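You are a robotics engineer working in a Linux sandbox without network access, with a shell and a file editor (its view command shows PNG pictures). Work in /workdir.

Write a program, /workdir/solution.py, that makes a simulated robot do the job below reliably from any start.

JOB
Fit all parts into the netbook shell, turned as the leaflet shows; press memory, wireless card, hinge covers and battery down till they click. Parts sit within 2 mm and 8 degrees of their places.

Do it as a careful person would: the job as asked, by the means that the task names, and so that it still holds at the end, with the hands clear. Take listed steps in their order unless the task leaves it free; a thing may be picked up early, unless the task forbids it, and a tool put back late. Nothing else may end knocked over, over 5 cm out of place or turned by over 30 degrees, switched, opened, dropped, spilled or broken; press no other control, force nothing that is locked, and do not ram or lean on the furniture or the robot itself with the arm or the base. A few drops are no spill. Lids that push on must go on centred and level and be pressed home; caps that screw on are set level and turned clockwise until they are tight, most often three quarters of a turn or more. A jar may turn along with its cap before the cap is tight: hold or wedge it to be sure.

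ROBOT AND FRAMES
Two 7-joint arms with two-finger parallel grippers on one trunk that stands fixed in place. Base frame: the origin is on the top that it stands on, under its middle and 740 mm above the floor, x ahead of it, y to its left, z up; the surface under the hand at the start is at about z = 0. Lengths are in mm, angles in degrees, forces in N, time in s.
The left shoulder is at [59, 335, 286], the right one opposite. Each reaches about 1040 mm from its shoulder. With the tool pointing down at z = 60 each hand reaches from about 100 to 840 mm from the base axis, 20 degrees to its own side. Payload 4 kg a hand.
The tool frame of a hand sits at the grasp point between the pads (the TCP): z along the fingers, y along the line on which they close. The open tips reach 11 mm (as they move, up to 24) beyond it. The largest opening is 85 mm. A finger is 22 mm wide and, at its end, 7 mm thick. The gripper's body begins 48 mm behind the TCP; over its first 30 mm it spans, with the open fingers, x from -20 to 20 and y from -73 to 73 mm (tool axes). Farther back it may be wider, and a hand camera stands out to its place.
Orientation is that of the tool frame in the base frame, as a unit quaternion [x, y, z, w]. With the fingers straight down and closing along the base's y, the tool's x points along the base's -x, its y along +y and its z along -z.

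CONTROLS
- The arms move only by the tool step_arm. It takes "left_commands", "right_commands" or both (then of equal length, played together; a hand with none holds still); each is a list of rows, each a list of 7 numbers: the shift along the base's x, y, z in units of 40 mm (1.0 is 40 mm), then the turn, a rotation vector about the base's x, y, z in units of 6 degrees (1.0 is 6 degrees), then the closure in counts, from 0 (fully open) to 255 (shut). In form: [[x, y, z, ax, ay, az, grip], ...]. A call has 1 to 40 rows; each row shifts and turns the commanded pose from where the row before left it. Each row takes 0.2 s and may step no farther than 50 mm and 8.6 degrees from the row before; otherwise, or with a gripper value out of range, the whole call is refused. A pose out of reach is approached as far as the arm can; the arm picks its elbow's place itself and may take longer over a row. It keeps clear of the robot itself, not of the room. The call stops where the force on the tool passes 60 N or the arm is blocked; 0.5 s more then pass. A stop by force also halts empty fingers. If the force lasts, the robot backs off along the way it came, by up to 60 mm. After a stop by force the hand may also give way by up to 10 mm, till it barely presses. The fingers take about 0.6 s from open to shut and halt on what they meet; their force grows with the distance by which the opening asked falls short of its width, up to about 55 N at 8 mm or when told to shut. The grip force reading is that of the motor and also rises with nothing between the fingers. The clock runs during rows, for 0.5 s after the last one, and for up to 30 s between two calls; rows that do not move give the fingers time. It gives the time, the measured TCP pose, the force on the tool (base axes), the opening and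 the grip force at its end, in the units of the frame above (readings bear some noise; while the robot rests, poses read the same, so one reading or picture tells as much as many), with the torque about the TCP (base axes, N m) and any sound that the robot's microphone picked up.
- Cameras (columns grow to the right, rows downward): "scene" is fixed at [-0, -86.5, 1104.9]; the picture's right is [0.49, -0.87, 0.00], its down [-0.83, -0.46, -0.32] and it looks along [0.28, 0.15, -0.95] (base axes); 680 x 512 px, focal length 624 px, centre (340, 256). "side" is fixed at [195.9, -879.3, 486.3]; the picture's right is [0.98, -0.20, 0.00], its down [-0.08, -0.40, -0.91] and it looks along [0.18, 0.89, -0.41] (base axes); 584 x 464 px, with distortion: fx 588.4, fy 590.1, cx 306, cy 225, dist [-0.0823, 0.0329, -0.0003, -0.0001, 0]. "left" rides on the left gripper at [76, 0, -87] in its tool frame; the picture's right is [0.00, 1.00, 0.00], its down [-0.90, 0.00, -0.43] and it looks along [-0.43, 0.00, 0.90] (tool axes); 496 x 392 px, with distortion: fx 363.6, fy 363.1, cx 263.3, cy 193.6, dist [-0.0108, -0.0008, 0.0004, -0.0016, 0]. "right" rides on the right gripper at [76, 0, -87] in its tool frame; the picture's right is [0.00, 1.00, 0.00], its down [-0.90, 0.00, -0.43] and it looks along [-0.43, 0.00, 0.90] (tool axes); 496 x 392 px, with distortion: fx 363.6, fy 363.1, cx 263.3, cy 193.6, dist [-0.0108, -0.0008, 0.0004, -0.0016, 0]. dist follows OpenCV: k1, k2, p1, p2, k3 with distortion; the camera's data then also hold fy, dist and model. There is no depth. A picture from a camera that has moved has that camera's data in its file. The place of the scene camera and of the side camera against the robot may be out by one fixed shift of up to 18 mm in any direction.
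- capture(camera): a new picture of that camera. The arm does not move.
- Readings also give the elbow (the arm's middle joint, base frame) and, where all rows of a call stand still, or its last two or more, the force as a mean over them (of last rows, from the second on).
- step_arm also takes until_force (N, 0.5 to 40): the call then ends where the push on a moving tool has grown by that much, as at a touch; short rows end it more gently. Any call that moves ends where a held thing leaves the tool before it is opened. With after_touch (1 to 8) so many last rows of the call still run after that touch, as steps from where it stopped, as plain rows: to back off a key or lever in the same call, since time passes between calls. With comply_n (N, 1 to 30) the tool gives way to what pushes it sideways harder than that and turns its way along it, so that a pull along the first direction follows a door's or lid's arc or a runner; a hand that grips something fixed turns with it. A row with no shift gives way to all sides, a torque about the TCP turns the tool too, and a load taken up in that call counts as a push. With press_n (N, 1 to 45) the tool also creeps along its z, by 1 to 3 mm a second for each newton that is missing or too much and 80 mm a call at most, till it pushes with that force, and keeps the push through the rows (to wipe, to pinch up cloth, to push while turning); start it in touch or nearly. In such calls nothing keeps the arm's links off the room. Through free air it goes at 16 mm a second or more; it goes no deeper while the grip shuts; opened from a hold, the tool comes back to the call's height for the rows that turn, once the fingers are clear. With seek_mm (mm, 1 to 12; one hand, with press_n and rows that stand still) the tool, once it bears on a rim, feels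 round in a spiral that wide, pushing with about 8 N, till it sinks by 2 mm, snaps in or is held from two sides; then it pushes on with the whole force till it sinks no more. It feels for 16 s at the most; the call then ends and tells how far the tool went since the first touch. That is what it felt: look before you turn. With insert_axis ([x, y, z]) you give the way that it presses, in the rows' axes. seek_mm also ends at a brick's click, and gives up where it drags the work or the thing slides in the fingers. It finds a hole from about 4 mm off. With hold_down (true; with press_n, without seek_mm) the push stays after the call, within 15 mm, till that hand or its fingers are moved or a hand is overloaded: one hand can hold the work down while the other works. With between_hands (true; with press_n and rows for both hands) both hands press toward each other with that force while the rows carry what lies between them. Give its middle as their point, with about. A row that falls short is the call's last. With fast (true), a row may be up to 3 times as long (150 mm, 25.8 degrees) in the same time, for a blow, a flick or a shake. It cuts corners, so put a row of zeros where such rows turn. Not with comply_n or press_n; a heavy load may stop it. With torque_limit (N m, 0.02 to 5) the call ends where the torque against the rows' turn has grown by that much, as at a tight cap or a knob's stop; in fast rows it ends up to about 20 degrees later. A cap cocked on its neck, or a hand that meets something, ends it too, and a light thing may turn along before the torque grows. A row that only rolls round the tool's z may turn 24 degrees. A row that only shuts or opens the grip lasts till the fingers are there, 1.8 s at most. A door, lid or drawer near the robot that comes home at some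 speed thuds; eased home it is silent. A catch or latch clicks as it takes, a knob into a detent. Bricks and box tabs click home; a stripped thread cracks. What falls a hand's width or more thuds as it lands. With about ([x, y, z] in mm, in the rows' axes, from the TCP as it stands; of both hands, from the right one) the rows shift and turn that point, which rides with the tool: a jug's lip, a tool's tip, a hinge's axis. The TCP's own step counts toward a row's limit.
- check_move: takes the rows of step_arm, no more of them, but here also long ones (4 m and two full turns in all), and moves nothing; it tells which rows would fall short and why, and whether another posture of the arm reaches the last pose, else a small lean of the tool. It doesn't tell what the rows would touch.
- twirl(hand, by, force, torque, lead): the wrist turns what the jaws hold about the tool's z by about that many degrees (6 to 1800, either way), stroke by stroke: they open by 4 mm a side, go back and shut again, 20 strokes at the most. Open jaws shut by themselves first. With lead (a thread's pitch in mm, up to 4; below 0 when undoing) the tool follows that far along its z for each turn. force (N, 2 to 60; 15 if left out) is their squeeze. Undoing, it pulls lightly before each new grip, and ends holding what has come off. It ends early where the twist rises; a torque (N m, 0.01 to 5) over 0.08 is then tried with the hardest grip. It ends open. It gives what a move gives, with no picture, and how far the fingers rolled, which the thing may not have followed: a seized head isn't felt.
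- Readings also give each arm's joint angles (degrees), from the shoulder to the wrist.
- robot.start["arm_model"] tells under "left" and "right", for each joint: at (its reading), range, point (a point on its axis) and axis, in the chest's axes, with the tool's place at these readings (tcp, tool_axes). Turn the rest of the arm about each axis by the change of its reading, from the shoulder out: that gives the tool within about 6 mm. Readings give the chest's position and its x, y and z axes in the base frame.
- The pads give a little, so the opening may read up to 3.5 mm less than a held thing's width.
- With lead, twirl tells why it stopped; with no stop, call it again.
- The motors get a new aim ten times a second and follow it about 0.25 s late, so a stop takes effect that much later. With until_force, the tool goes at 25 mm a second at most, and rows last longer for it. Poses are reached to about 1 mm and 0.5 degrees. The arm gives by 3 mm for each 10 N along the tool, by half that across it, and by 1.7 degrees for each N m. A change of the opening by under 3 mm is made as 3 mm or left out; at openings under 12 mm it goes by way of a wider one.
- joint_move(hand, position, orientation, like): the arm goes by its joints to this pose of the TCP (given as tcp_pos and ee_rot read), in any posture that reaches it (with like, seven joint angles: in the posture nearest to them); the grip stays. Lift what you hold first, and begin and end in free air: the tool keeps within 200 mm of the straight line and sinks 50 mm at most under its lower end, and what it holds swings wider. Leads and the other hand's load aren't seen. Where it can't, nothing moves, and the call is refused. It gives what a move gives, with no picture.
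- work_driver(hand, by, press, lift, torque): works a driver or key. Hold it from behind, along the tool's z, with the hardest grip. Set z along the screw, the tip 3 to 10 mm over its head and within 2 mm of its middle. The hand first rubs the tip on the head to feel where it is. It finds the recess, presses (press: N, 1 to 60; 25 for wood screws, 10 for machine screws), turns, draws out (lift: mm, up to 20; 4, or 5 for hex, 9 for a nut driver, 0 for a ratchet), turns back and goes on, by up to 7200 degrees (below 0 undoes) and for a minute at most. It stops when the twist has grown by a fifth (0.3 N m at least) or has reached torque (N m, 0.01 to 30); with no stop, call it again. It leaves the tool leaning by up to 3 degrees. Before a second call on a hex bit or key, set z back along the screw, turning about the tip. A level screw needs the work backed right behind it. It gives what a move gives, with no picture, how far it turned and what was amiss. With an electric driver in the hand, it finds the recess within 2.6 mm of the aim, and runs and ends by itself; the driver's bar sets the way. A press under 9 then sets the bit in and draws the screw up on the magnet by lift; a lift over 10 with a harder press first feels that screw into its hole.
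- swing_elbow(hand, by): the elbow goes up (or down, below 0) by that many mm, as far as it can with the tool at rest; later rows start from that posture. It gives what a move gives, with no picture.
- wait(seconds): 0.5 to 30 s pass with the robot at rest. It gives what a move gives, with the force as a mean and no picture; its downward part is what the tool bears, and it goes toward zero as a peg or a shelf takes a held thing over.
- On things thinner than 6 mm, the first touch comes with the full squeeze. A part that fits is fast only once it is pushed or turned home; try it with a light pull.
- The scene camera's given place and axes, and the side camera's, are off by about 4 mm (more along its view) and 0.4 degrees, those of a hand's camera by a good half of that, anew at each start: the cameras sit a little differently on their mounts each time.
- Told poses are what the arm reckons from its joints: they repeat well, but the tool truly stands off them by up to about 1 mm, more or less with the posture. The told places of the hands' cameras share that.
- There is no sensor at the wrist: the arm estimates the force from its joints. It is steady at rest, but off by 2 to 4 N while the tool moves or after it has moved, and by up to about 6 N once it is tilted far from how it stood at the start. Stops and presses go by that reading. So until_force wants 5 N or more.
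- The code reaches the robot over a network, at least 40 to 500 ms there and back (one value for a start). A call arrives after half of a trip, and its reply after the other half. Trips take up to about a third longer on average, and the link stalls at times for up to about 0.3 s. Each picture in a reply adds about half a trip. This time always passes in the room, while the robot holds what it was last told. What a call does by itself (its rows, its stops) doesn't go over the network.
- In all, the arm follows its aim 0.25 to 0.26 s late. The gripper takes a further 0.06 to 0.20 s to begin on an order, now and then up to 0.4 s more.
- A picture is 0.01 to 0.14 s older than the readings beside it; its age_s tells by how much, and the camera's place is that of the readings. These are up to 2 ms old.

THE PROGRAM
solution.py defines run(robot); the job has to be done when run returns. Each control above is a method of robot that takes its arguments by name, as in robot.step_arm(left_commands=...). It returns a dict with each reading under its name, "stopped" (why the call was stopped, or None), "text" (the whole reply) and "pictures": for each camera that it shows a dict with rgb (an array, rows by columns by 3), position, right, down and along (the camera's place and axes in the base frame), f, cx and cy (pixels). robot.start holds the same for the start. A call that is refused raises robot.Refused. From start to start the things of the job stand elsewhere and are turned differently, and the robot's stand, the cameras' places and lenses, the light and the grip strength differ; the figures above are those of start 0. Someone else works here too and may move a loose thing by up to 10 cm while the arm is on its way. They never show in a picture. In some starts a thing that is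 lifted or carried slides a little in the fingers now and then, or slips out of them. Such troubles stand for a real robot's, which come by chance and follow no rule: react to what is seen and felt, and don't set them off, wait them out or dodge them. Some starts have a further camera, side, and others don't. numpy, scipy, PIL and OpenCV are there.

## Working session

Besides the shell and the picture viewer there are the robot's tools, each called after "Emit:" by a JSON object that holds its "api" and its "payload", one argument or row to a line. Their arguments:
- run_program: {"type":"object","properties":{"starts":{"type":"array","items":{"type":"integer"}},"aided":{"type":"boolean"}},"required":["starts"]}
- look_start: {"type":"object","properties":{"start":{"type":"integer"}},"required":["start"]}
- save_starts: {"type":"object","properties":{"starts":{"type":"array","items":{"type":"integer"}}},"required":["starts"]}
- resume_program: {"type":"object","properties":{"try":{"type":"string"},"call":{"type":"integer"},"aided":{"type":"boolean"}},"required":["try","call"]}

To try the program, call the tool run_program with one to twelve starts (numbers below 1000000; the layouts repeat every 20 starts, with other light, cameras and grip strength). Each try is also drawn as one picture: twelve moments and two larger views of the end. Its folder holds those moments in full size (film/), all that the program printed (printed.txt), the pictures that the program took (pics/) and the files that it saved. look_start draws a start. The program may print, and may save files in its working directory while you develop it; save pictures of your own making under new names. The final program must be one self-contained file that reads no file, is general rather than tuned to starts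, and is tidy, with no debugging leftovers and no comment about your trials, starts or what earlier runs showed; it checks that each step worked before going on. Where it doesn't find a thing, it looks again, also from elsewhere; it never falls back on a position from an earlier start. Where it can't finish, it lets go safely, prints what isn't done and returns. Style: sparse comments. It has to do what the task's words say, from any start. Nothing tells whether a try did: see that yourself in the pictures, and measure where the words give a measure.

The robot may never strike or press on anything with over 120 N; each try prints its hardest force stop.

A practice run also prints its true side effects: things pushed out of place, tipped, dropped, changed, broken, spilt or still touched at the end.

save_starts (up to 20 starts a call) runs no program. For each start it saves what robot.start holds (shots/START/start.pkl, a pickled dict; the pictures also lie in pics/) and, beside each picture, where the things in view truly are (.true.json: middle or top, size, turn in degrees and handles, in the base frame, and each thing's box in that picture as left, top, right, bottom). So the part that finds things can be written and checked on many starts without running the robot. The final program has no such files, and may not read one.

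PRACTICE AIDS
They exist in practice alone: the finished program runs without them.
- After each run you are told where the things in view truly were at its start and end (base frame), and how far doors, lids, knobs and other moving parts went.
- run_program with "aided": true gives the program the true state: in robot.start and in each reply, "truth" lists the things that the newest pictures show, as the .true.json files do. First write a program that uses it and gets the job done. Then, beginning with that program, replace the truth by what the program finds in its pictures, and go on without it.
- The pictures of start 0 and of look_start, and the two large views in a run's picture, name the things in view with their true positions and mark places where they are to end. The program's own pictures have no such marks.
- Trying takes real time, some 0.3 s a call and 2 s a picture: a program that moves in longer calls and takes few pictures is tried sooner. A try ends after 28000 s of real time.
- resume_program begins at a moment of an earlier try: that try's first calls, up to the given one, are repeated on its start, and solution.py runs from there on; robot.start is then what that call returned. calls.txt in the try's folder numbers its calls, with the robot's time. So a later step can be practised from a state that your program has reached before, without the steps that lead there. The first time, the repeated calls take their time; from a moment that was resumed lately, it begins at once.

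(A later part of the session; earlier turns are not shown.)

View /workdir/v/m0.png

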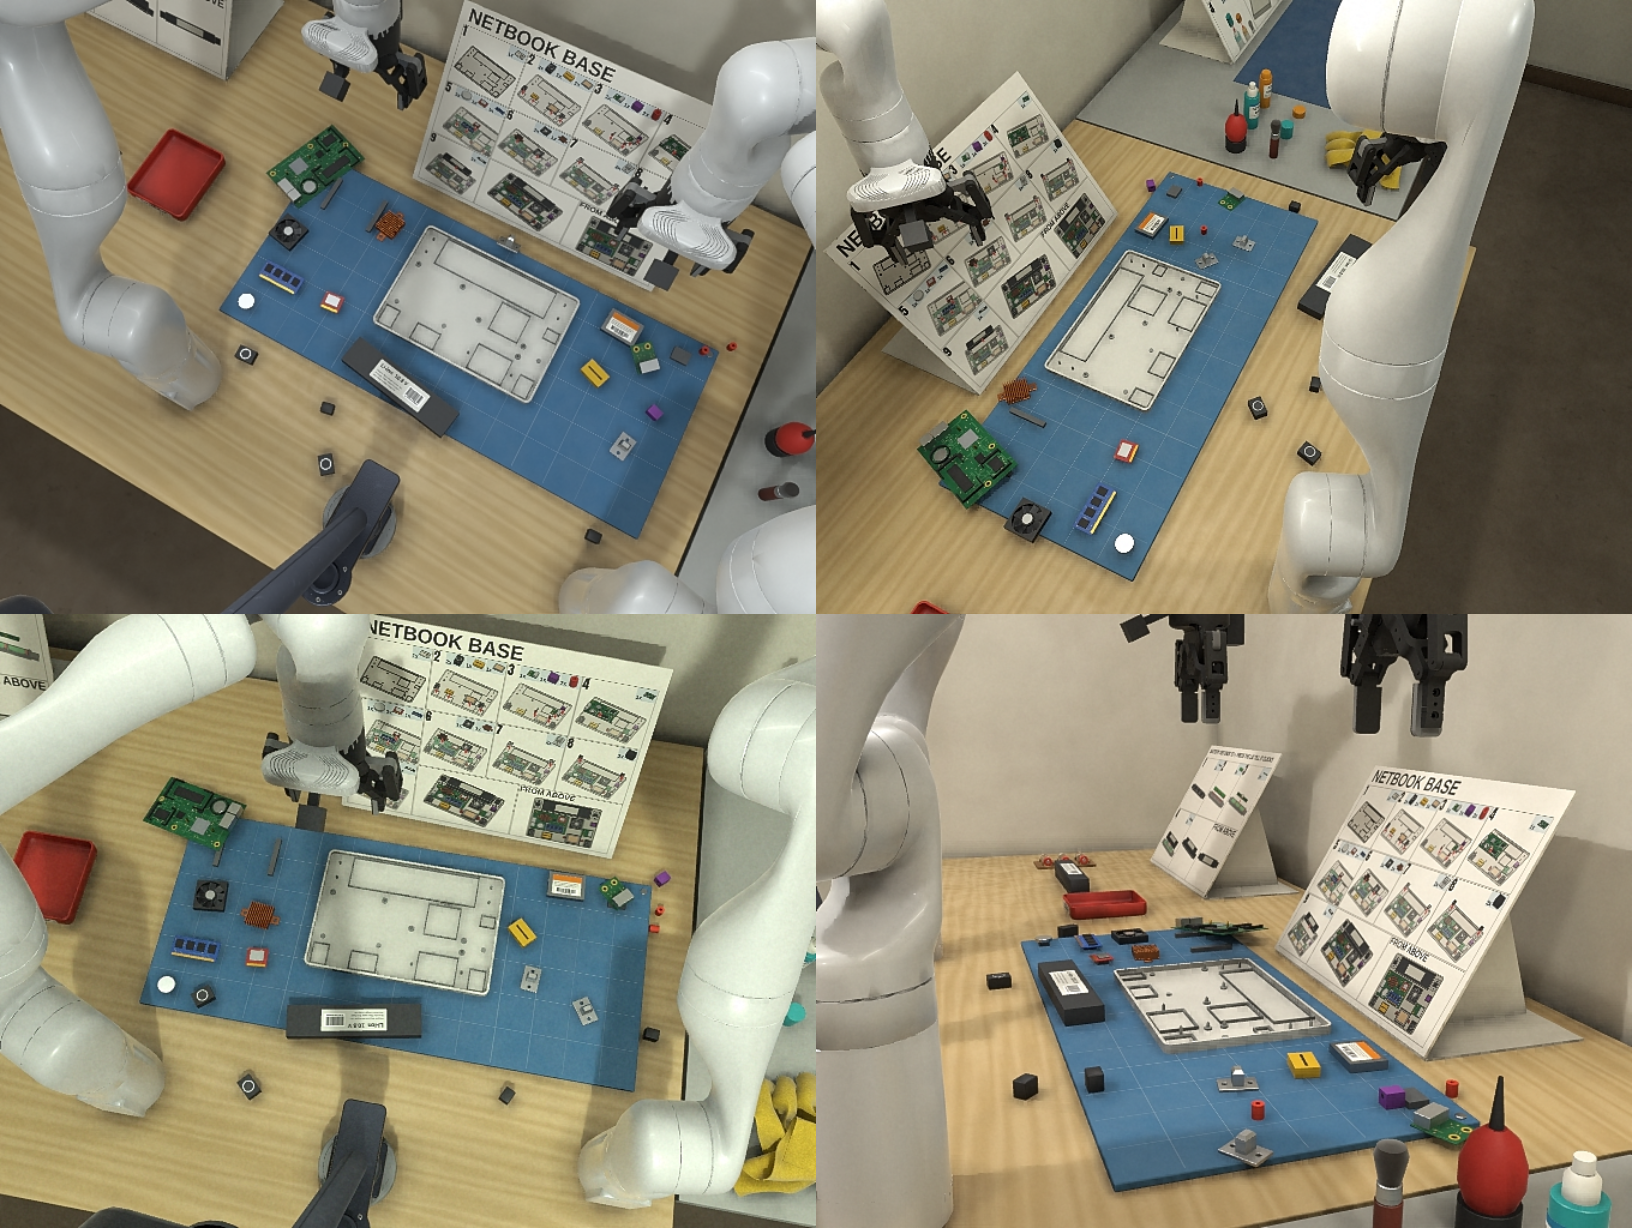

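View /workdir/v/m4.png

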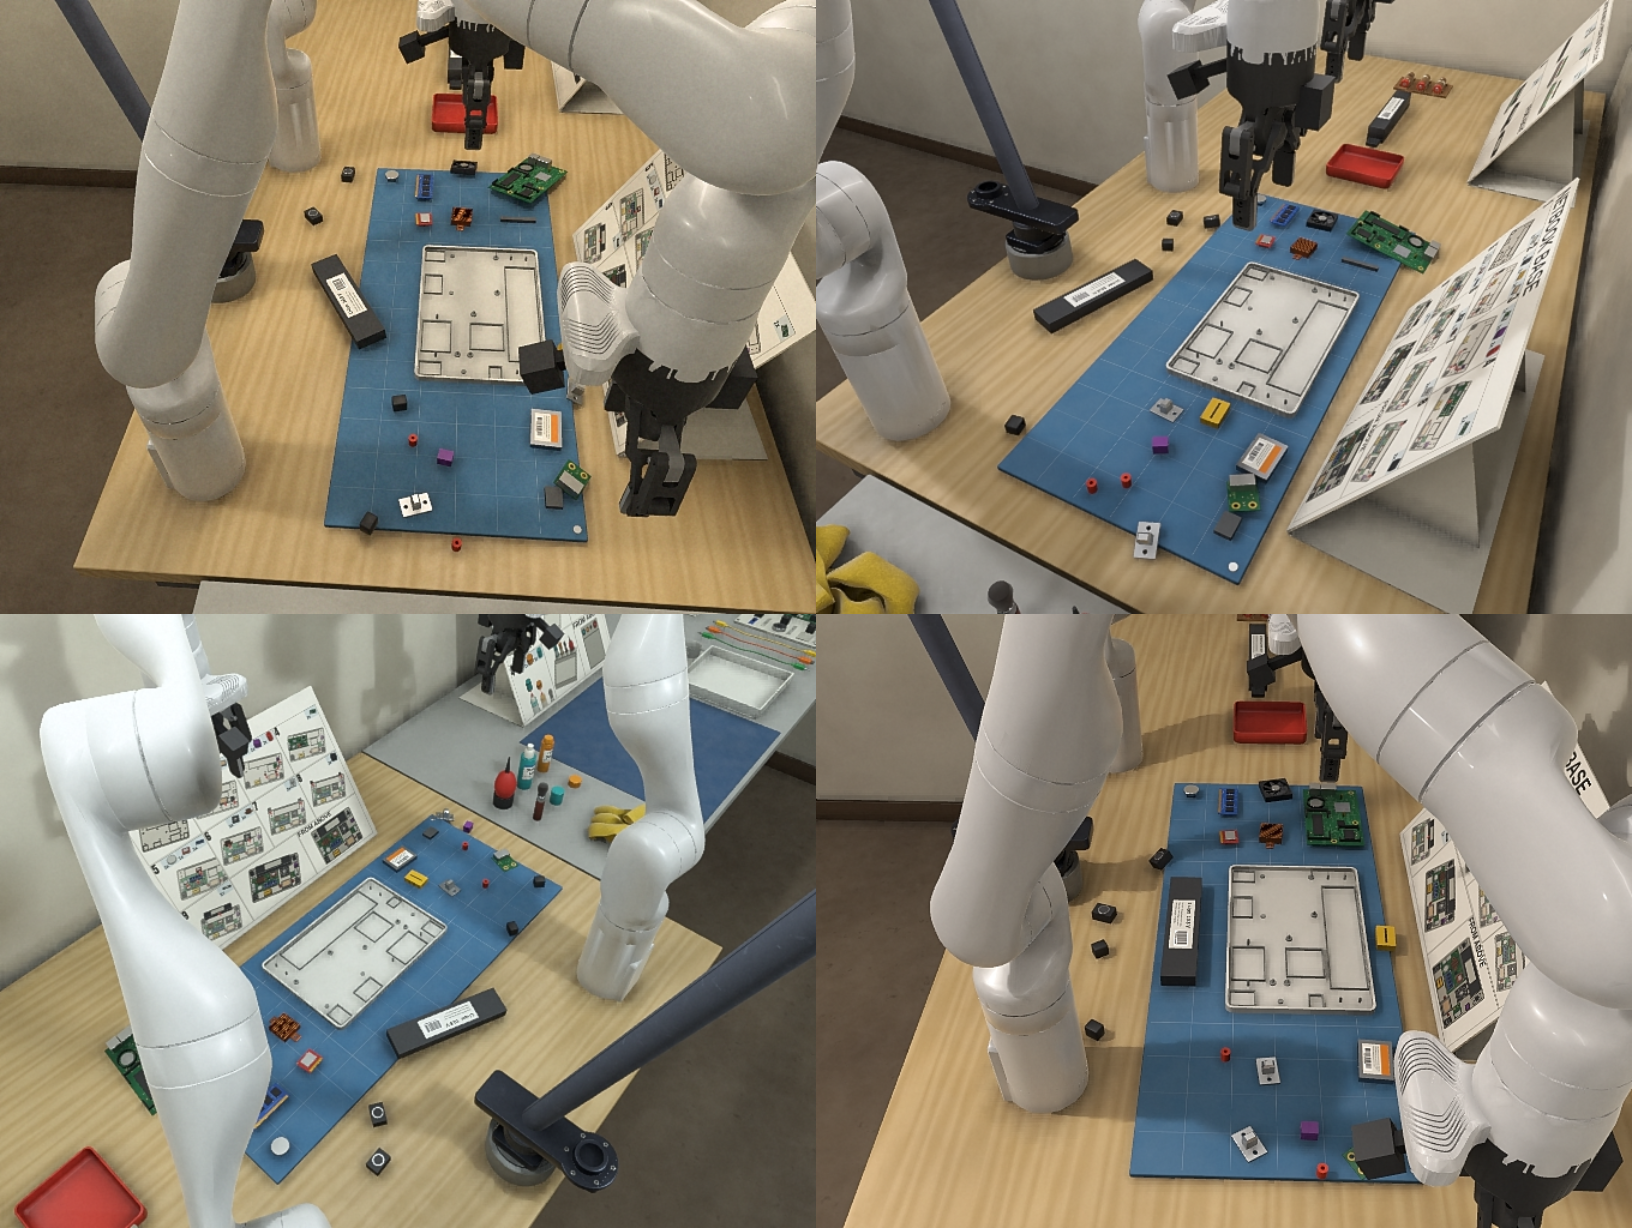

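View /workdir/v/m8.png

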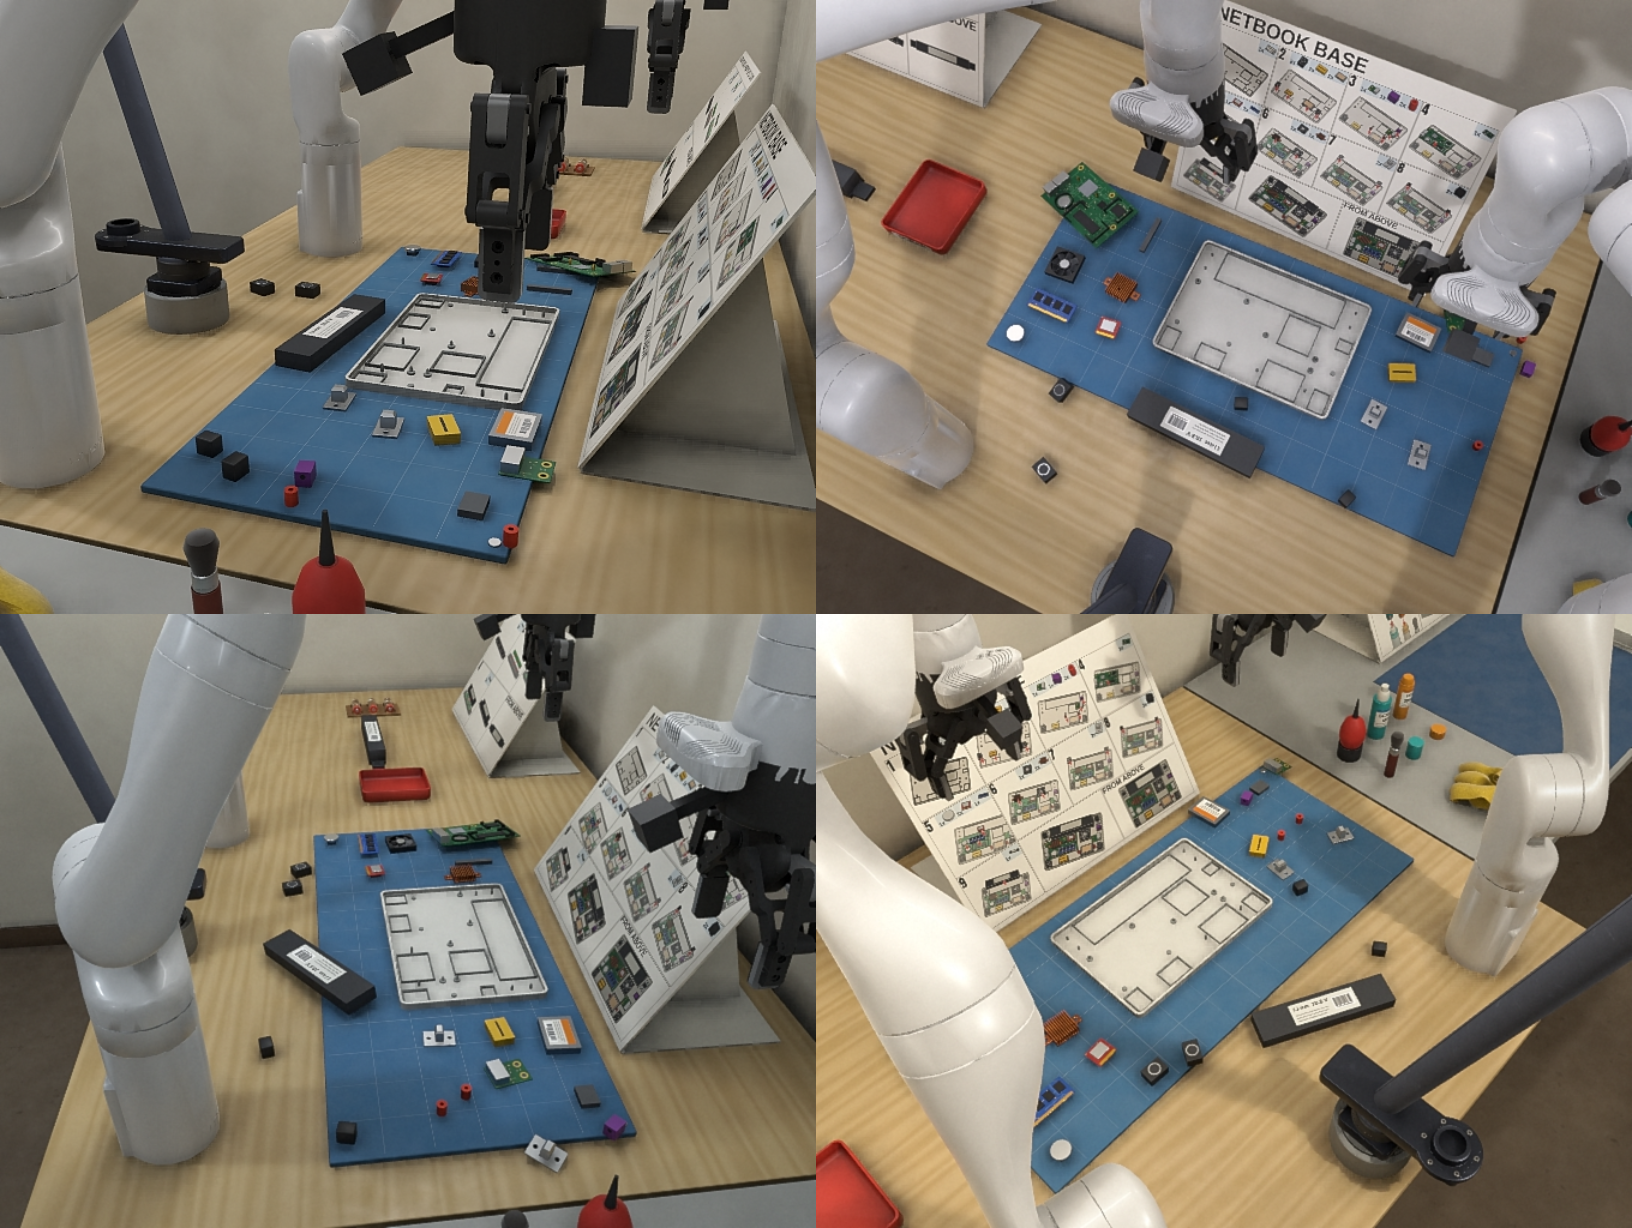

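View /workdir/v/m12.png

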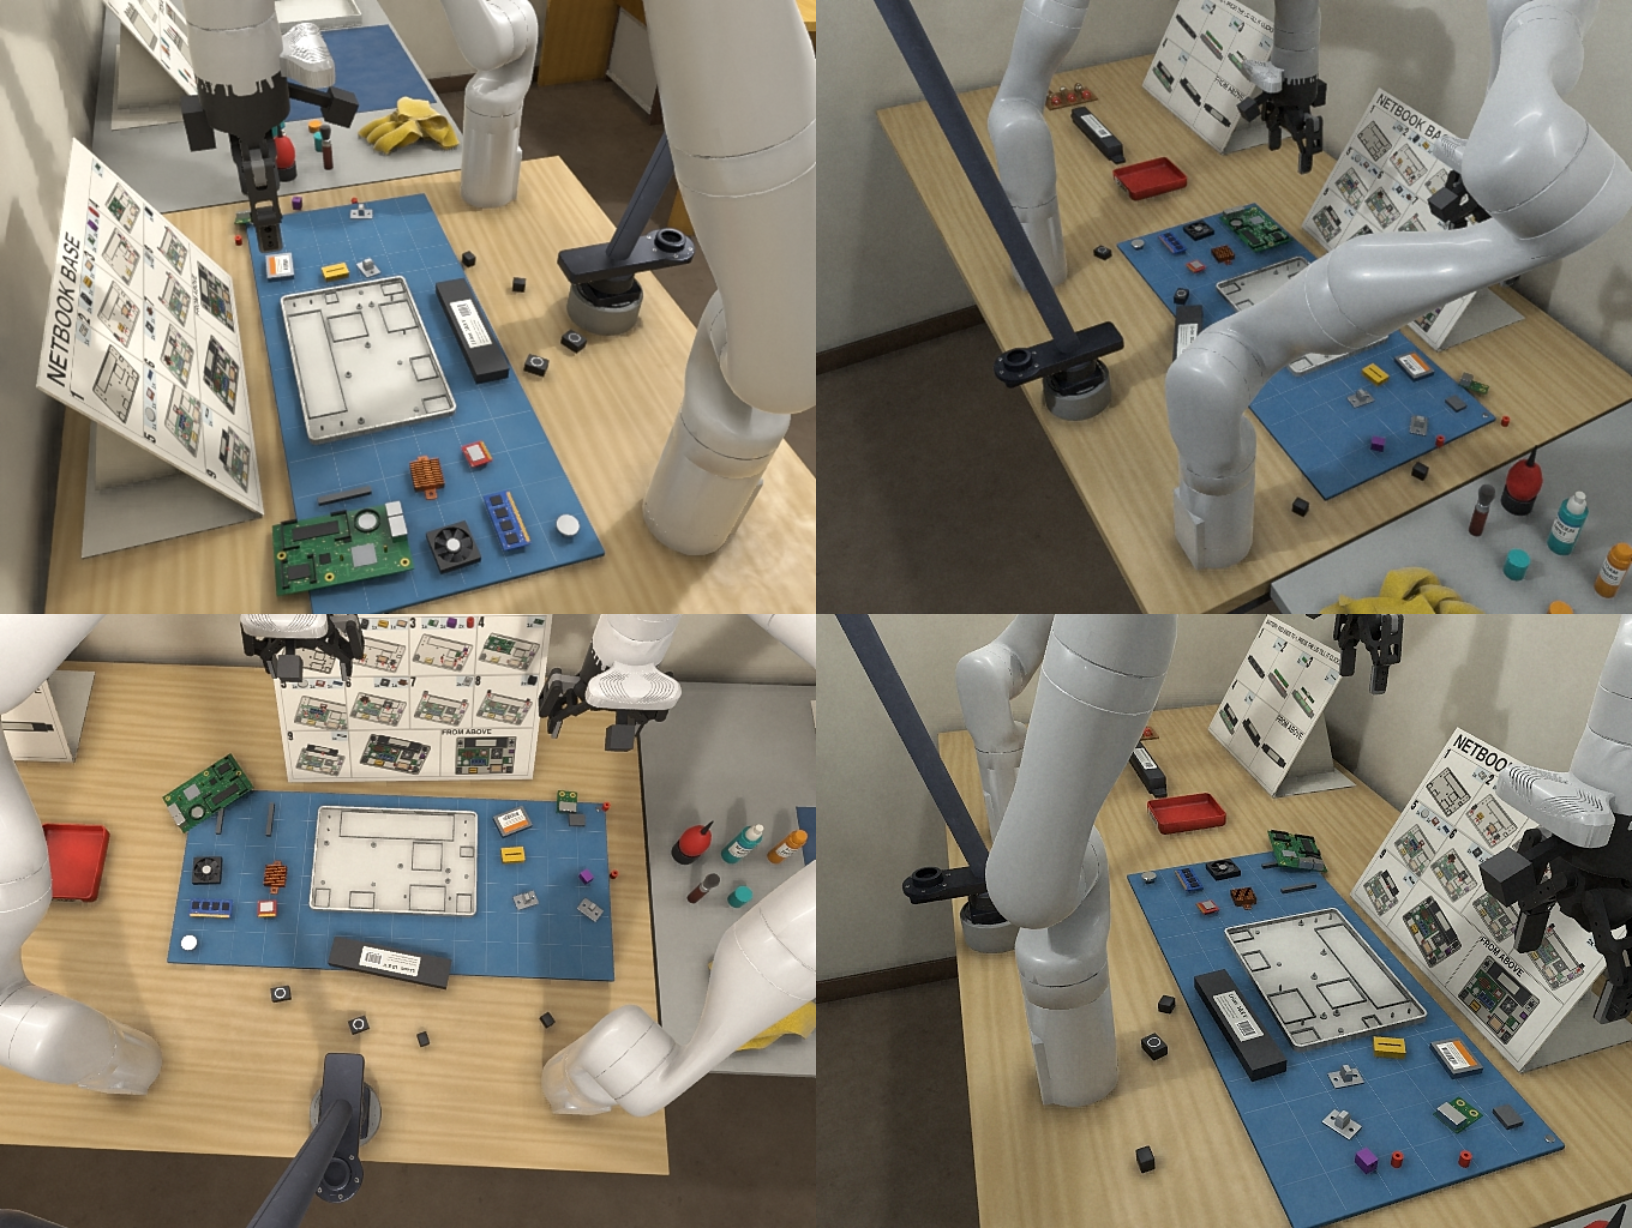

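View /workdir/v/m16.png

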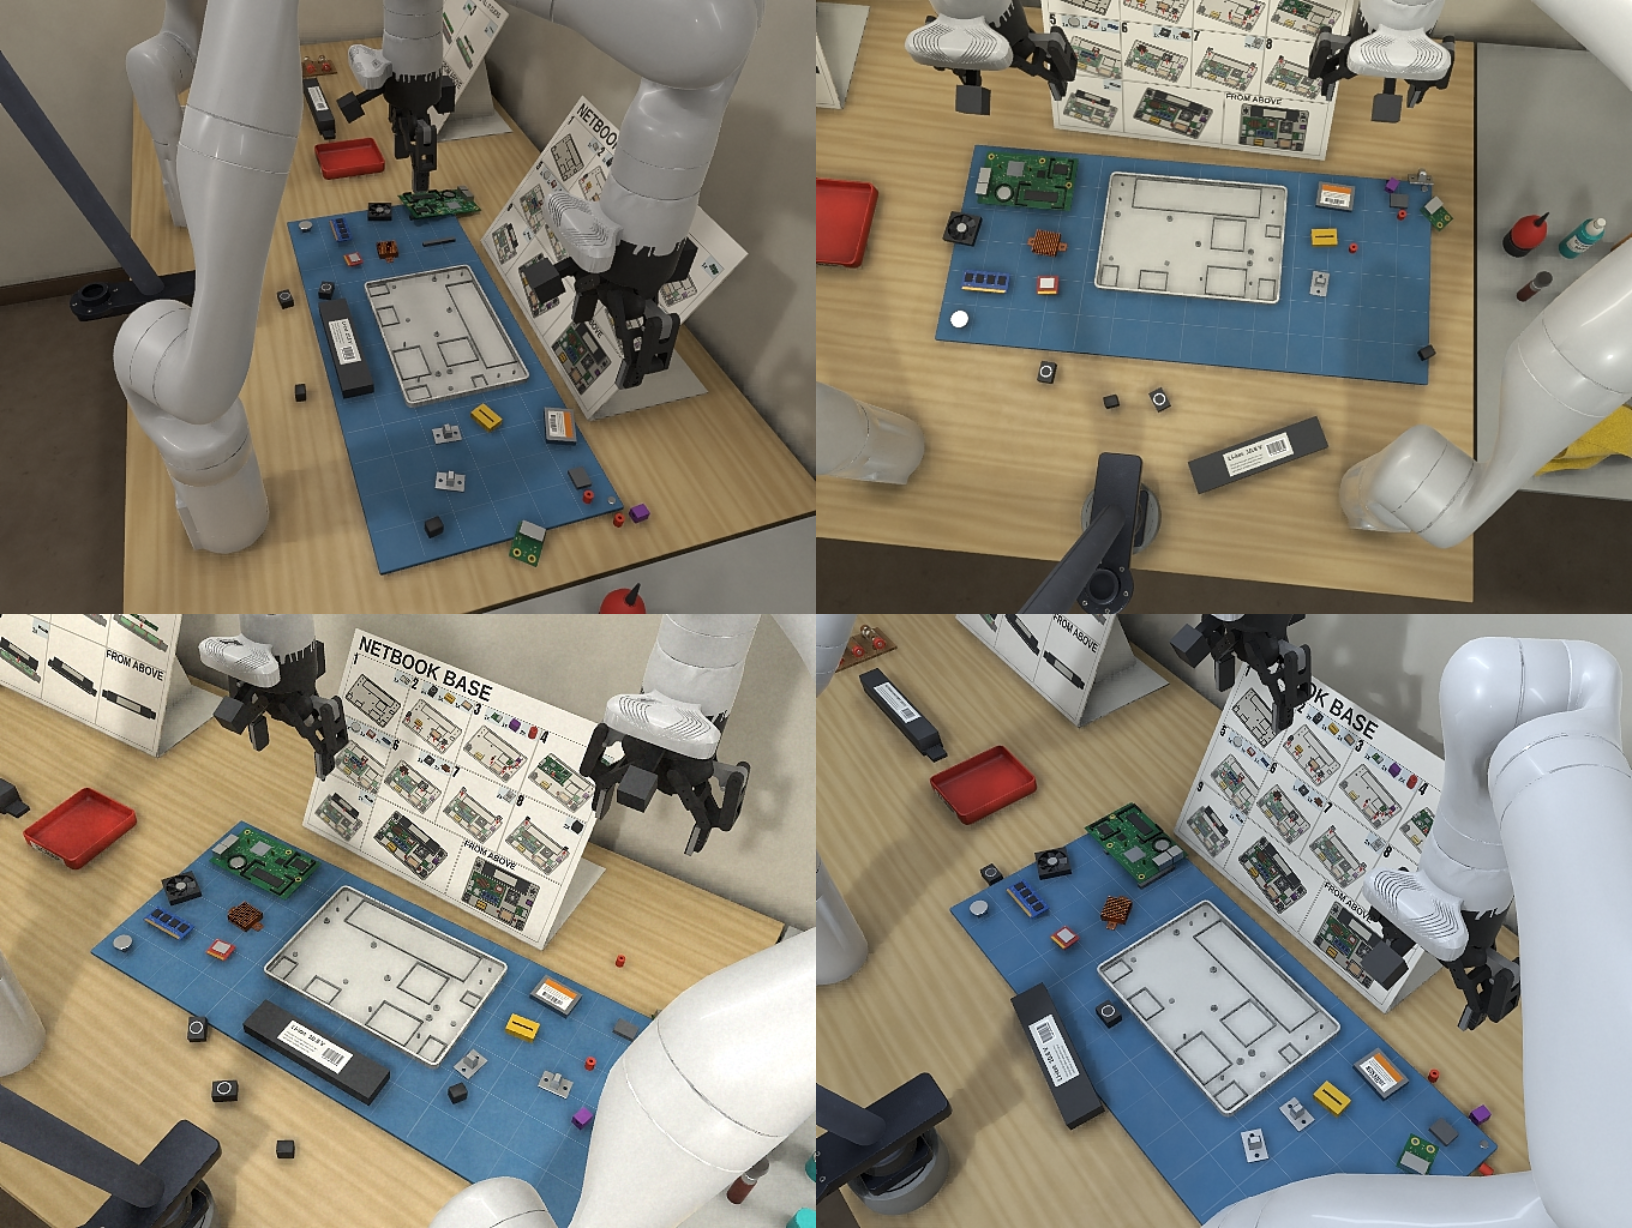

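```bash
cd /workdir; python3 -c "
import json,collections,pickle
by=collections.defaultdict(list)
for s in range(20):
  d=json.load(open(f'shots/{s}/pics/000_scene.true.json'))
  for t in d['things']: by[t['name']].append((s,t))
for n,l in by.items():
  print(n,set(tuple(t['size']) for s,t in l))
  print('  '+' | '.join('%d: %d,%d,%d y%d t%d'%(s,*t['centre'],t['yaw'],t['tilt']) for s,t in l))
for s in range(20):
  d=pickle.load(open(f'shots/{s}/start.pkl','rb'))
  p=d['pictures']
  print(s,d['left_tcp_pos'],d['right_tcp_pos'],d['chest position'],[(p[c]['rgb'].shape[:2],p[c]['f'],p[c]['cx'],p[c]['cy']) for c in ['left','right']], p['left'].get('dist'),p['left'].get('model'))
"
```

```text
green main board {(140.0, 86.0, 15.0)}
  0: 451,347,16 y-20 t0 | 1: 396,45,20 y-154 t9 | 2: 471,353,16 y75 t7 | 3: 511,309,21 y-72 t8 | 4: 493,277,19 y-124 t8 | 5: 501,295,22 y176 t12 | 6: 487,252,15 y174 t9 | 7: 419,155,23 y-90 t0 | 8: 444,332,18 y142 t8 | 9: 478,324,19 y-112 t8 | 10: 486,259,21 y10 t8 | 11: 472,266,20 y81 t8 | 12: 435,273,20 y-3 t6 | 13: 469,255,23 y-90 t0 | 14: 515,276,19 y-54 t8 | 15: 517,79,19 y76 t11 | 16: 508,228,20 y-173 t9 | 17: 469,205,23 y-90 t0 | 18: 469,255,23 y-90 t0 | 19: 484,234,23 y90 t0
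coin cell {(24.0, 24.0, 5.0)}
  0: 196,315,18 y-90 t0 | 1: 199,-134,18 y-45 t0 | 2: 196,315,18 y-90 t0 | 3: 246,315,18 y-90 t0 | 4: 246,265,18 y-90 t0 | 5: 246,315,18 y-90 t0 | 6: 246,215,18 y-90 t0 | 7: 196,215,18 y-90 t0 | 8: 196,315,18 y-90 t0 | 9: 246,315,18 y-90 t0 | 10: 246,265,18 y-90 t0 | 11: 246,265,18 y-90 t0 | 12: 196,315,18 y-90 t0 | 13: 246,315,18 y-90 t0 | 14: 246,265,18 y-90 t0 | 15: 246,65,18 y-90 t0 | 16: 246,215,18 y-90 t0 | 17: 246,265,18 y-90 t0 | 18: 246,315,18 y-90 t0 | 19: 246,265,18 y-90 t0
copper heat sink {(58.0, 34.0, 12.0)}
  0: 415,186,14 y170 t0 | 1: 478,-41,14 y-89 t0 | 2: 323,212,14 y-95 t0 | 3: 373,212,14 y-95 t0 | 4: 373,162,14 y-95 t0 | 5: 373,212,14 y-95 t0 | 6: 380,85,14 y-178 t0 | 7: 323,112,14 y-95 t0 | 8: 326,192,14 y76 t0 | 9: 373,212,14 y-95 t0 | 10: 444,125,14 y3 t0 | 11: 373,162,14 y-95 t0 | 12: 323,212,14 y-95 t0 | 13: 373,212,14 y-95 t0 | 14: 366,143,14 y0 t0 | 15: 373,-38,14 y-95 t0 | 16: 373,112,14 y-95 t0 | 17: 373,162,14 y-95 t0 | 18: 373,212,14 y-95 t0 | 19: 389,146,14 y-143 t0
flat fan {(45.0, 45.0, 11.0)}
  0: 327,321,14 y-101 t0 | 1: 275,-21,14 y134 t0 | 2: 340,290,14 y6 t0 | 3: 371,305,14 y-86 t0 | 4: 376,304,13 y83 t18 | 5: 371,305,14 y-86 t0 | 6: 371,205,14 y-86 t0 | 7: 332,225,14 y-76 t0 | 8: 321,305,14 y-86 t0 | 9: 371,305,14 y-86 t0 | 10: 360,238,14 y96 t0 | 11: 371,255,14 y-86 t0 | 12: 321,305,14 y-86 t0 | 13: 371,305,14 y-86 t0 | 14: 371,255,14 y-86 t0 | 15: 371,55,14 y-86 t0 | 16: 389,228,14 y-105 t0 | 17: 384,289,14 y174 t0 | 18: 365,322,14 y58 t0 | 19: 369,275,14 y-114 t0
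port board {(44.0, 34.0, 12.0)}
  0: 409,-254,19 y-136 t14 | 1: 749,-491,14 y-60 t0 | 2: 450,-296,21 y-135 t0 | 3: 489,-352,14 y114 t0 | 4: 515,-324,17 y-122 t15 | 5: 487,-259,18 y120 t9 | 6: 334,-433,14 y-20 t0 | 7: 415,-426,18 y33 t10 | 8: 469,-229,14 y-180 t0 | 9: 530,-250,13 y24 t16 | 10: 415,-304,14 y-168 t0 | 11: 507,-415,11 y92 t13 | 12: 475,-350,15 y-94 t23 | 13: 546,-279,11 y123 t19 | 14: 523,-335,14 y175 t0 | 15: 441,-528,14 y-164 t0 | 16: 392,-463,12 y52 t12 | 17: 475,-408,12 y48 t13 | 18: 522,-342,16 y28 t23 | 19: 446,-351,14 y-159 t0
flash drive {(54.0, 39.0, 10.0)}
  0: 436,-205,13 y-94 t0 | 1: 736,-332,13 y-49 t0 | 2: 449,-223,13 y-88 t0 | 3: 486,-205,13 y-94 t0 | 4: 486,-255,13 y-94 t0 | 5: 486,-205,13 y-94 t0 | 6: 486,-305,13 y-94 t0 | 7: 436,-305,13 y-94 t0 | 8: 448,-173,13 y89 t0 | 9: 486,-205,13 y-94 t0 | 10: 486,-255,13 y-94 t0 | 11: 508,-251,13 y6 t0 | 12: 436,-205,13 y-94 t0 | 13: 486,-205,13 y-94 t0 | 14: 480,-242,13 y115 t0 | 15: 486,-455,13 y-94 t0 | 16: 499,-320,13 y-111 t0 | 17: 486,-255,13 y-94 t0 | 18: 486,-205,13 y-94 t0 | 19: 486,-255,13 y-94 t0
card reader {(36.0, 24.0, 11.0)}
  0: 351,-198,14 y-110 t0 | 1: 696,-366,14 y-18 t0 | 2: 364,-168,14 y46 t0 | 3: 426,-210,14 y-101 t0 | 4: 530,-127,12 y180 t24 | 5: 407,-170,14 y-88 t0 | 6: 428,-284,14 y5 t0 | 7: 471,-106,14 y-94 t0 | 8: 385,-195,14 y117 t0 | 9: 419,-204,14 y112 t0 | 10: 419,-242,14 y-83 t0 | 11: 401,-250,14 y-58 t0 | 12: 357,-170,14 y5 t0 | 13: 419,-192,14 y-83 t0 | 14: 419,-242,14 y-83 t0 | 15: 419,-415,14 y-26 t0 | 16: 408,-281,14 y-65 t0 | 17: 419,-242,14 y-83 t0 | 18: 419,-192,14 y-83 t0 | 19: 419,-242,14 y-83 t0
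charging inlet {(18.0, 14.0, 15.0)}
  0: 339,-298,16 y-108 t0 | 1: 840,-361,8 y176 t0 | 2: 489,-364,8 y-46 t0 | 3: 469,-301,16 y-2 t0 | 4: 357,-306,16 y169 t0 | 5: 373,-244,16 y29 t0 | 6: 446,-466,8 y-76 t0 | 7: 355,-399,16 y178 t0 | 8: 296,-304,16 y-80 t0 | 9: 500,-364,8 y0 t0 | 10: 501,-398,16 y37 t0 | 11: 484,-313,16 y-70 t0 | 12: 385,-373,9 y66 t90 | 13: 333,-311,16 y134 t0 | 14: 385,-360,16 y36 t0 | 15: 313,-555,16 y-78 t0 | 16: 538,-463,8 y5 t0 | 17: 511,-338,16 y-28 t0 | 18: 346,-307,16 y163 t0 | 19: 538,-362,8 y170 t0
netbook speaker {(20.0, 28.0, 15.0)}
  0: 126,272,8 y-176 t0 | 0: 44,83,8 y-50 t0 | 1: 234,-417,8 y-62 t0 | 1: 328,-374,8 y92 t0 | 2: 79,168,8 y-42 t0 | 2: 189,260,16 y-140 t0 | 3: 172,162,8 y-86 t0 | 3: 290,370,10 y111 t90 | 4: 119,155,8 y40 t0 | 4: 165,275,8 y-5 t0 | 5: 199,218,11 y117 t15 | 5: 133,203,8 y8 t0 | 6: 180,94,8 y55 t0 | 6: 135,142,8 y-177 t0 | 7: 161,48,14 y135 t26 | 7: 90,-63,8 y-108 t0 | 8: 44,115,8 y-114 t0 | 8: 107,124,8 y87 t0 | 9: 201,217,11 y75 t19 | 9: 94,184,8 y157 t0 | 10: 180,125,8 y102 t0 | 10: 194,179,8 y-66 t0 | 11: 241,122,16 y-2 t0 | 11: 226,72,16 y60 t0 | 12: 68,52,8 y-152 t0 | 12: 135,80,8 y50 t0 | 13: 181,333,8 y-156 t0 | 13: 245,132,16 y136 t0 | 14: 173,115,8 y-167 t0 | 14: 130,-8,8 y23 t0 | 15: 152,59,8 y-7 t0 | 15: 154,-316,8 y17 t0 | 16: 249,32,16 y-24 t0 | 16: 182,38,8 y8 t0 | 17: 184,132,8 y-94 t0 | 17: 160,-30,8 y-56 t0 | 18: 200,142,11 y-56 t16 | 18: 154,60,8 y37 t0 | 19: 292,315,8 y0 t0 | 19: 286,15,16 y179 t0
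drive buffer {(11.0, 11.0, 13.0)}
  0: 462,-327,15 y0 t0 | 0: 492,-363,7 y-107 t0 | 1: 810,-450,15 y-160 t0 | 1: 690,-416,15 y77 t0 | 2: 437,-364,7 y61 t0 | 2: 409,-358,5 y-180 t90 | 3: 351,-286,15 y-88 t0 | 3: 540,-286,7 y27 t0 | 4: 315,-283,15 y-159 t0 | 4: 373,-414,7 y-85 t0 | 5: 364,-303,15 y-48 t0 | 5: 334,-326,15 y9 t0 | 6: 325,-358,15 y179 t0 | 6: 413,-412,15 y134 t0 | 7: 366,-445,15 y22 t0 | 7: 263,-301,15 y40 t0 | 8: 475,-334,15 y11 t0 | 8: 298,-336,15 y57 t0 | 9: 541,-343,7 y-32 t0 | 9: 364,-331,15 y-37 t0 | 10: 363,-331,15 y45 t0 | 10: 334,-350,15 y50 t0 | 11: 394,-337,15 y-9 t0 | 11: 391,-290,15 y91 t0 | 12: 491,-297,7 y9 t0 | 13: 415,-349,15 y127 t0 | 13: 532,-361,7 y-16 t0 | 14: 395,-408,7 y-115 t0 | 14: 515,-399,15 y142 t0 | 15: 410,-585,15 y-133 t0 | 15: 344,-563,15 y99 t0 | 16: 485,-429,15 y-122 t0 | 16: 510,-464,7 y-3 t0 | 17: 465,-354,15 y5 t0 | 17: 406,-285,15 y0 t0 | 18: 590,-250,7 y25 t0 | 18: 418,-284,15 y22 t0 | 19: 494,-409,5 y7 t90 | 19: 536,-294,7 y9 t0
lid hinge {(24.0, 36.0, 18.0)}
  0: 483,7,14 y2 t34 | 0: 274,-279,17 y80 t0 | 1: 624,-397,17 y8 t0 | 1: 639,-474,17 y-45 t0 | 2: 299,-190,17 y-95 t0 | 2: 266,-271,17 y-58 t0 | 3: 355,-223,17 y78 t0 | 3: 321,-339,17 y-145 t0 | 4: 534,-188,14 y-10 t25 | 4: 323,-369,17 y108 t0 | 5: 349,-190,17 y-95 t0 | 5: 421,-354,16 y18 t21 | 6: 371,-311,17 y82 t0 | 6: 501,-463,14 y132 t14 | 7: 312,-319,17 y7 t0 | 7: 291,-413,17 y-149 t0 | 8: 333,-199,17 y7 t0 | 8: 270,-164,17 y-176 t0 | 9: 349,-190,17 y-95 t0 | 9: 322,-265,17 y-85 t0 | 10: 349,-240,17 y-95 t0 | 10: 428,-415,14 y48 t14 | 11: 349,-240,17 y-95 t0 | 11: 327,-357,17 y153 t0 | 12: 306,-171,17 y-165 t0 | 12: 286,-313,17 y76 t0 | 13: 370,-221,17 y86 t0 | 13: 412,-307,17 y-45 t0 | 14: 343,-263,17 y-159 t0 | 14: 331,-366,17 y143 t0 | 15: 349,-440,17 y-95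 t0 | 15: 314,-500,17 y-152 t0 | 16: 349,-290,17 y-95 t0 | 16: 330,-360,17 y-113 t0 | 17: 349,-240,17 y-95 t0 | 17: 533,-383,14 y-179 t31 | 18: 342,-163,17 y-102 t0 | 18: 373,-261,17 y-175 t0 | 19: 377,-229,17 y-2 t0 | 19: 315,-227,17 y153 t0
blue memory module {(68.0, 30.0, 4.0)}
  0: 256,290,17 y-90 t0 | 1: 259,-109,17 y-45 t0 | 2: 256,290,17 y-90 t0 | 3: 306,290,17 y-90 t0 | 4: 306,240,17 y-90 t0 | 5: 306,290,17 y-90 t0 | 6: 306,190,17 y-90 t0 | 7: 256,190,17 y-90 t0 | 8: 256,290,17 y-90 t0 | 9: 306,290,17 y-90 t0 | 10: 306,240,17 y-90 t0 | 11: 306,240,17 y-90 t0 | 12: 256,290,17 y-90 t0 | 13: 306,290,17 y-90 t0 | 14: 306,240,17 y-90 t0 | 15: 306,40,17 y-90 t0 | 16: 306,190,17 y-90 t0 | 17: 306,240,17 y-90 t0 | 18: 306,290,17 y-90 t0 | 19: 306,240,17 y-90 t0
wireless card {(30.0, 27.0, 4.0)}
  0: 259,200,17 y-84 t0 | 1: 325,-170,17 y-39 t0 | 2: 259,200,17 y-84 t0 | 3: 309,200,17 y-84 t0 | 4: 309,150,17 y-84 t0 | 5: 309,200,17 y-84 t0 | 6: 309,100,17 y-84 t0 | 7: 259,100,17 y-84 t0 | 8: 259,200,17 y-84 t0 | 9: 309,200,17 y-84 t0 | 10: 309,150,17 y-84 t0 | 11: 309,150,17 y-84 t0 | 12: 259,200,17 y-84 t0 | 13: 309,200,17 y-84 t0 | 14: 309,150,17 y-84 t0 | 15: 309,-50,17 y-84 t0 | 16: 309,100,17 y-84 t0 | 17: 309,150,17 y-84 t0 | 18: 309,200,17 y-84 t0 | 19: 309,150,17 y-84 t0
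hinge cover {(19.0, 15.0, 18.0)}
  12: 98,-77,9 y156 t0
0 [485.6, 243.7, 256.5] [425.9, -172.7, 306.8] [0.1, -0.0, 285.7] [((392, 496), 363.6, 263.3, 193.6), ((392, 496), 363.6, 263.3, 193.6)] [-0.0108 -0.0008  0.0004 -0.0016  0.    ] radial
1 [543.2, -21.7, 283.5] [426.1, -595.1, 300.5] [-0.0, -0.1, 285.8] [((392, 496), 363.6, 263.3, 193.6), ((392, 496), 363.6, 263.3, 193.6)] [-0.0108 -0.0008  0.0004 -0.0016  0.    ] radial
2 [367.1, 82.9, 329.4] [549.8, -498.7, 255.2] [-0.1, -0.1, 286.0] [((392, 496), 363.6, 263.3, 193.6), ((392, 496), 363.6, 263.3, 193.6)] [-0.0108 -0.0008  0.0004 -0.0016  0.    ] radial
3 [433.7, 151.0, 335.6] [455.4, -297.0, 332.7] [0.0, -0.1, 286.0] [((392, 496), 363.6, 263.3, 193.6), ((392, 496), 363.6, 263.3, 193.6)] [-0.0108 -0.0008  0.0004 -0.0016  0.    ] radial
4 [374.1, 40.2, 279.5] [491.8, -462.8, 310.8] [-0.1, 0.1, 285.8] [((392, 496), 363.6, 263.3, 193.6), ((392, 496), 363.6, 263.3, 193.6)] [-0.0108 -0.0008  0.0004 -0.0016  0.    ] radial
5 [403.6, 220.2, 320.2] [441.6, -127.9, 308.0] [-0.1, 0.1, 285.7] [((392, 496), 363.6, 263.3, 193.6), ((392, 496), 363.6, 263.3, 193.6)] [-0.0108 -0.0008  0.0004 -0.0016  0.    ] radial
6 [543.2, 6.4, 345.5] [471.2, -568.9, 276.6] [0.0, 0.2, 285.8] [((392, 496), 363.6, 263.3, 193.6), ((392, 496), 363.6, 263.3, 193.6)] [-0.0108 -0.0008  0.0004 -0.0016  0.    ] radial
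7 [374.4, -37.5, 258.7] [440.4, -610.4, 250.3] [0.0, -0.1, 285.8] [((392, 496), 363.6, 263.3, 193.6), ((392, 496), 363.6, 263.3, 193.6)] [-0.0108 -0.0008  0.0004 -0.0016  0.    ] radial
8 [539.7, 62.8, 287.9] [483.0, -409.4, 258.2] [-0.0, 0.1, 285.9] [((392, 496), 363.6, 263.3, 193.6), ((392, 496), 363.6, 263.3, 193.6)] [-0.0108 -0.0008  0.0004 -0.0016  0.    ] radial
9 [444.5, 116.8, 313.2] [405.7, -217.0, 283.3] [0.1, -0.1, 285.7] [((392, 496), 363.6, 263.3, 193.6), ((392, 496), 363.6, 263.3, 193.6)] [-0.0108 -0.0008  0.0004 -0.0016  0.    ] radial
10 [535.5, 91.8, 291.6] [533.9, -455.0, 284.3] [-0.1, 0.0, 285.8] [((392, 496), 363.6, 263.3, 193.6), ((392, 496), 363.6, 263.3, 193.6)] [-0.0108 -0.0008  0.0004 -0.0016  0.    ] radial
11 [536.4, 87.7, 299.2] [459.2, -289.4, 290.6] [0.2, 0.2, 285.9] [((392, 496), 363.6, 263.3, 193.6), ((392, 496), 363.6, 263.3, 193.6)] [-0.0108 -0.0008  0.0004 -0.0016  0.    ] radial
12 [453.0, 79.1, 310.9] [420.2, -345.0, 290.6] [-0.1, 0.1, 285.7] [((392, 496), 363.6, 263.3, 193.6), ((392, 496), 363.6, 263.3, 193.6)] [-0.0108 -0.0008  0.0004 -0.0016  0.    ] radial
13 [444.8, 116.9, 246.6] [429.1, -333.9, 321.7] [-0.0, -0.1, 285.9] [((392, 496), 363.6, 263.3, 193.6), ((392, 496), 363.6, 263.3, 193.6)] [-0.0108 -0.0008  0.0004 -0.0016  0.    ] radial
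14 [539.6, 62.1, 306.0] [454.7, -298.3, 319.1] [-0.2, -0.0, 285.9] [((392, 496), 363.6, 263.3, 193.6), ((392, 496), 363.6, 263.3, 193.6)] [-0.0108 -0.0008  0.0004 -0.0016  0.    ] radial
15 [541.8, -38.5, 343.6] [413.1, -628.9, 287.8] [0.0, -0.1, 285.5] [((392, 496), 363.6, 263.3, 193.6), ((392, 496), 363.6, 263.3, 193.6)] [-0.0108 -0.0008  0.0004 -0.0016  0.    ] radial
16 [376.2, -14.1, 253.5] [458.1, -409.5, 273.9] [0.2, -0.0, 285.9] [((392, 496), 363.6, 263.3, 193.6), ((392, 496), 363.6, 263.3, 193.6)] [-0.0108 -0.0008  0.0004 -0.0016  0.    ] radial
17 [439.7, 134.4, 326.6] [479.9, -255.3, 305.1] [-0.1, 0.0, 285.8] [((392, 496), 363.6, 263.3, 193.6), ((392, 496), 363.6, 263.3, 193.6)] [-0.0108 -0.0008  0.0004 -0.0016  0.    ] radial
18 [434.4, 148.6, 279.1] [480.4, -254.1, 339.1] [-0.0, 0.0, 285.7] [((392, 496), 363.6, 263.3, 193.6), ((392, 496), 363.6, 263.3, 193.6)] [-0.0108 -0.0008  0.0004 -0.0016  0.    ] radial
19 [540.9, 52.1, 341.0] [458.4, -293.9, 270.6] [0.1, 0.0, 285.8] [((392, 496), 363.6, 263.3, 193.6), ((392, 496), 363.6, 263.3, 193.6)] [-0.0108 -0.0008  0.0004 -0.0016  0.    ] radial
```

```bash
cd /workdir; cat > geo.py <<'E'
import numpy as np, cv2, json
def ray(c,uv):
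    K=np.array([[c['f'],0,c['cx']],[0,c.get('fy',c['f']),c['cy']],[0,0,1.]])
    n=cv2.undistortPoints(np.array(uv,float).reshape(-1,1,2),K,np.array(c.get('dist',[0,0,0,0,0]),float)).reshape(-1,2)
    R=np.array([c['right'],c['down'],c['along']],float)
    d=np.c_[n,np.ones(len(n))]@R
    return np.array(c['position'],float),d/np.linalg.norm(d,axis=1)[:,None]
def tri(obs):
    A=np.zeros((3,3));b=np.zeros(3)
    for c,uv in obs:
        o,d=ray(c,uv);M=np.eye(3)-np.outer(d[0],d[0]);A+=M;b+=M@o
    return np.linalg.solve(A,b)
def onz(c,uv,z):
    o,d=ray(c,uv);return o+d*((z-o[2])/d[:,2])[:,None]
E
python3 -c "
from geo import *
L=lambda n:json.load(open(f'shots/0/pics/000_{n}.json'))
print(tri([(L('scene'),(387,0)),(L('side'),(432,82))]))
print(onz(L('scene'),[(344,148),(543,242)],0))
print(onz(L('scene'),[(358,188),(484,250),(439,337),(310,267)],22))
print(onz(L('scene'),[(183,258),(531,449),(599,293)],8))
"
cat > solution.py <<'E'
import numpy as np, time, pickle
from scipy.spatial.transform import Rotation as Rot
DOWN=np.diag([-1.,1,-1])
def run(robot):
    st={'r':robot.start}
    def pose(h):
        r=st['r'];return np.array(r[h+'_tcp_pos']),Rot.from_quat(r[h+'_ee_rot']).as_matrix()
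    def go(h,p,R,g=0):
        p0,R0=pose(h);d=np.array(p)-p0;rv=np.degrees(Rot.from_matrix(R@R0.T).as_rotvec())
        n=int(max(1,np.ceil(np.linalg.norm(d)/45),np.ceil(np.linalg.norm(rv)/8)))
        rows=[list(d/n/40)+list(rv/n/6)+[g]]*n
        t=time.time()
        r=robot.step_arm(**{h+'_commands':[[float(x) for x in q] for q in rows]})
        st['r']=r
        print('go',h,np.round(p,1),r[h+'_tcp_pos'],r['stopped'],r['t'],list(r['pictures']),round(time.time()-t,2))
        return r
    tilt=Rot.from_euler('y',-32,degrees=True).as_matrix()@DOWN
    r=go('right',[400,-350,300],DOWN)
    print(r['text'])
    print([k for k in r])
    for z,x in ((240,530),(170,490),(105,450)):
        for y in (130,40,-40,-130)[::(1 if z!=170 else -1)]:
            go('left',[x,y,z],tilt)
    r=robot.capture(camera='left');print(r['text'],list(r))
    print(dir(robot))
E
```

```text
[661.92810632 194.78096926 274.769483  ]
[[ 523.00627795  195.55458322    0.        ]
 [ 532.04206056 -227.35541549    0.        ]]
[[ 451.19499431  125.53220369   22.        ]
 [ 454.36107996 -136.1101828    22.        ]
 [ 269.25558209 -135.34524634   22.        ]
 [ 270.67277528  126.60781442   22.        ]]
[[ 174.93306613  343.52221777    8.        ]
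 [ 177.16011804 -355.14685705    8.        ]
 [ 486.74677561 -354.28469175    8.        ]]
```

```bash
cd /workdir; python3 - <<'E'
s=open('solution.py').read()
s=s.replace("((240,530),(170,490),(105,450))","((288,594),(203,552),(118,510))").replace("(130,40,-40,-130)[::(1 if z!=170 else -1)]","(130,30,-70,-170)[::(1 if z!=203 else -1)]").replace("[400,-350,300]","[350,-450,300]")
s=s.replace("    for z,x in","    go('left',[500,130,310],tilt)\n    for z,x in")
open('solution.py','w').write(s)
E
```

```text
(no output)
```

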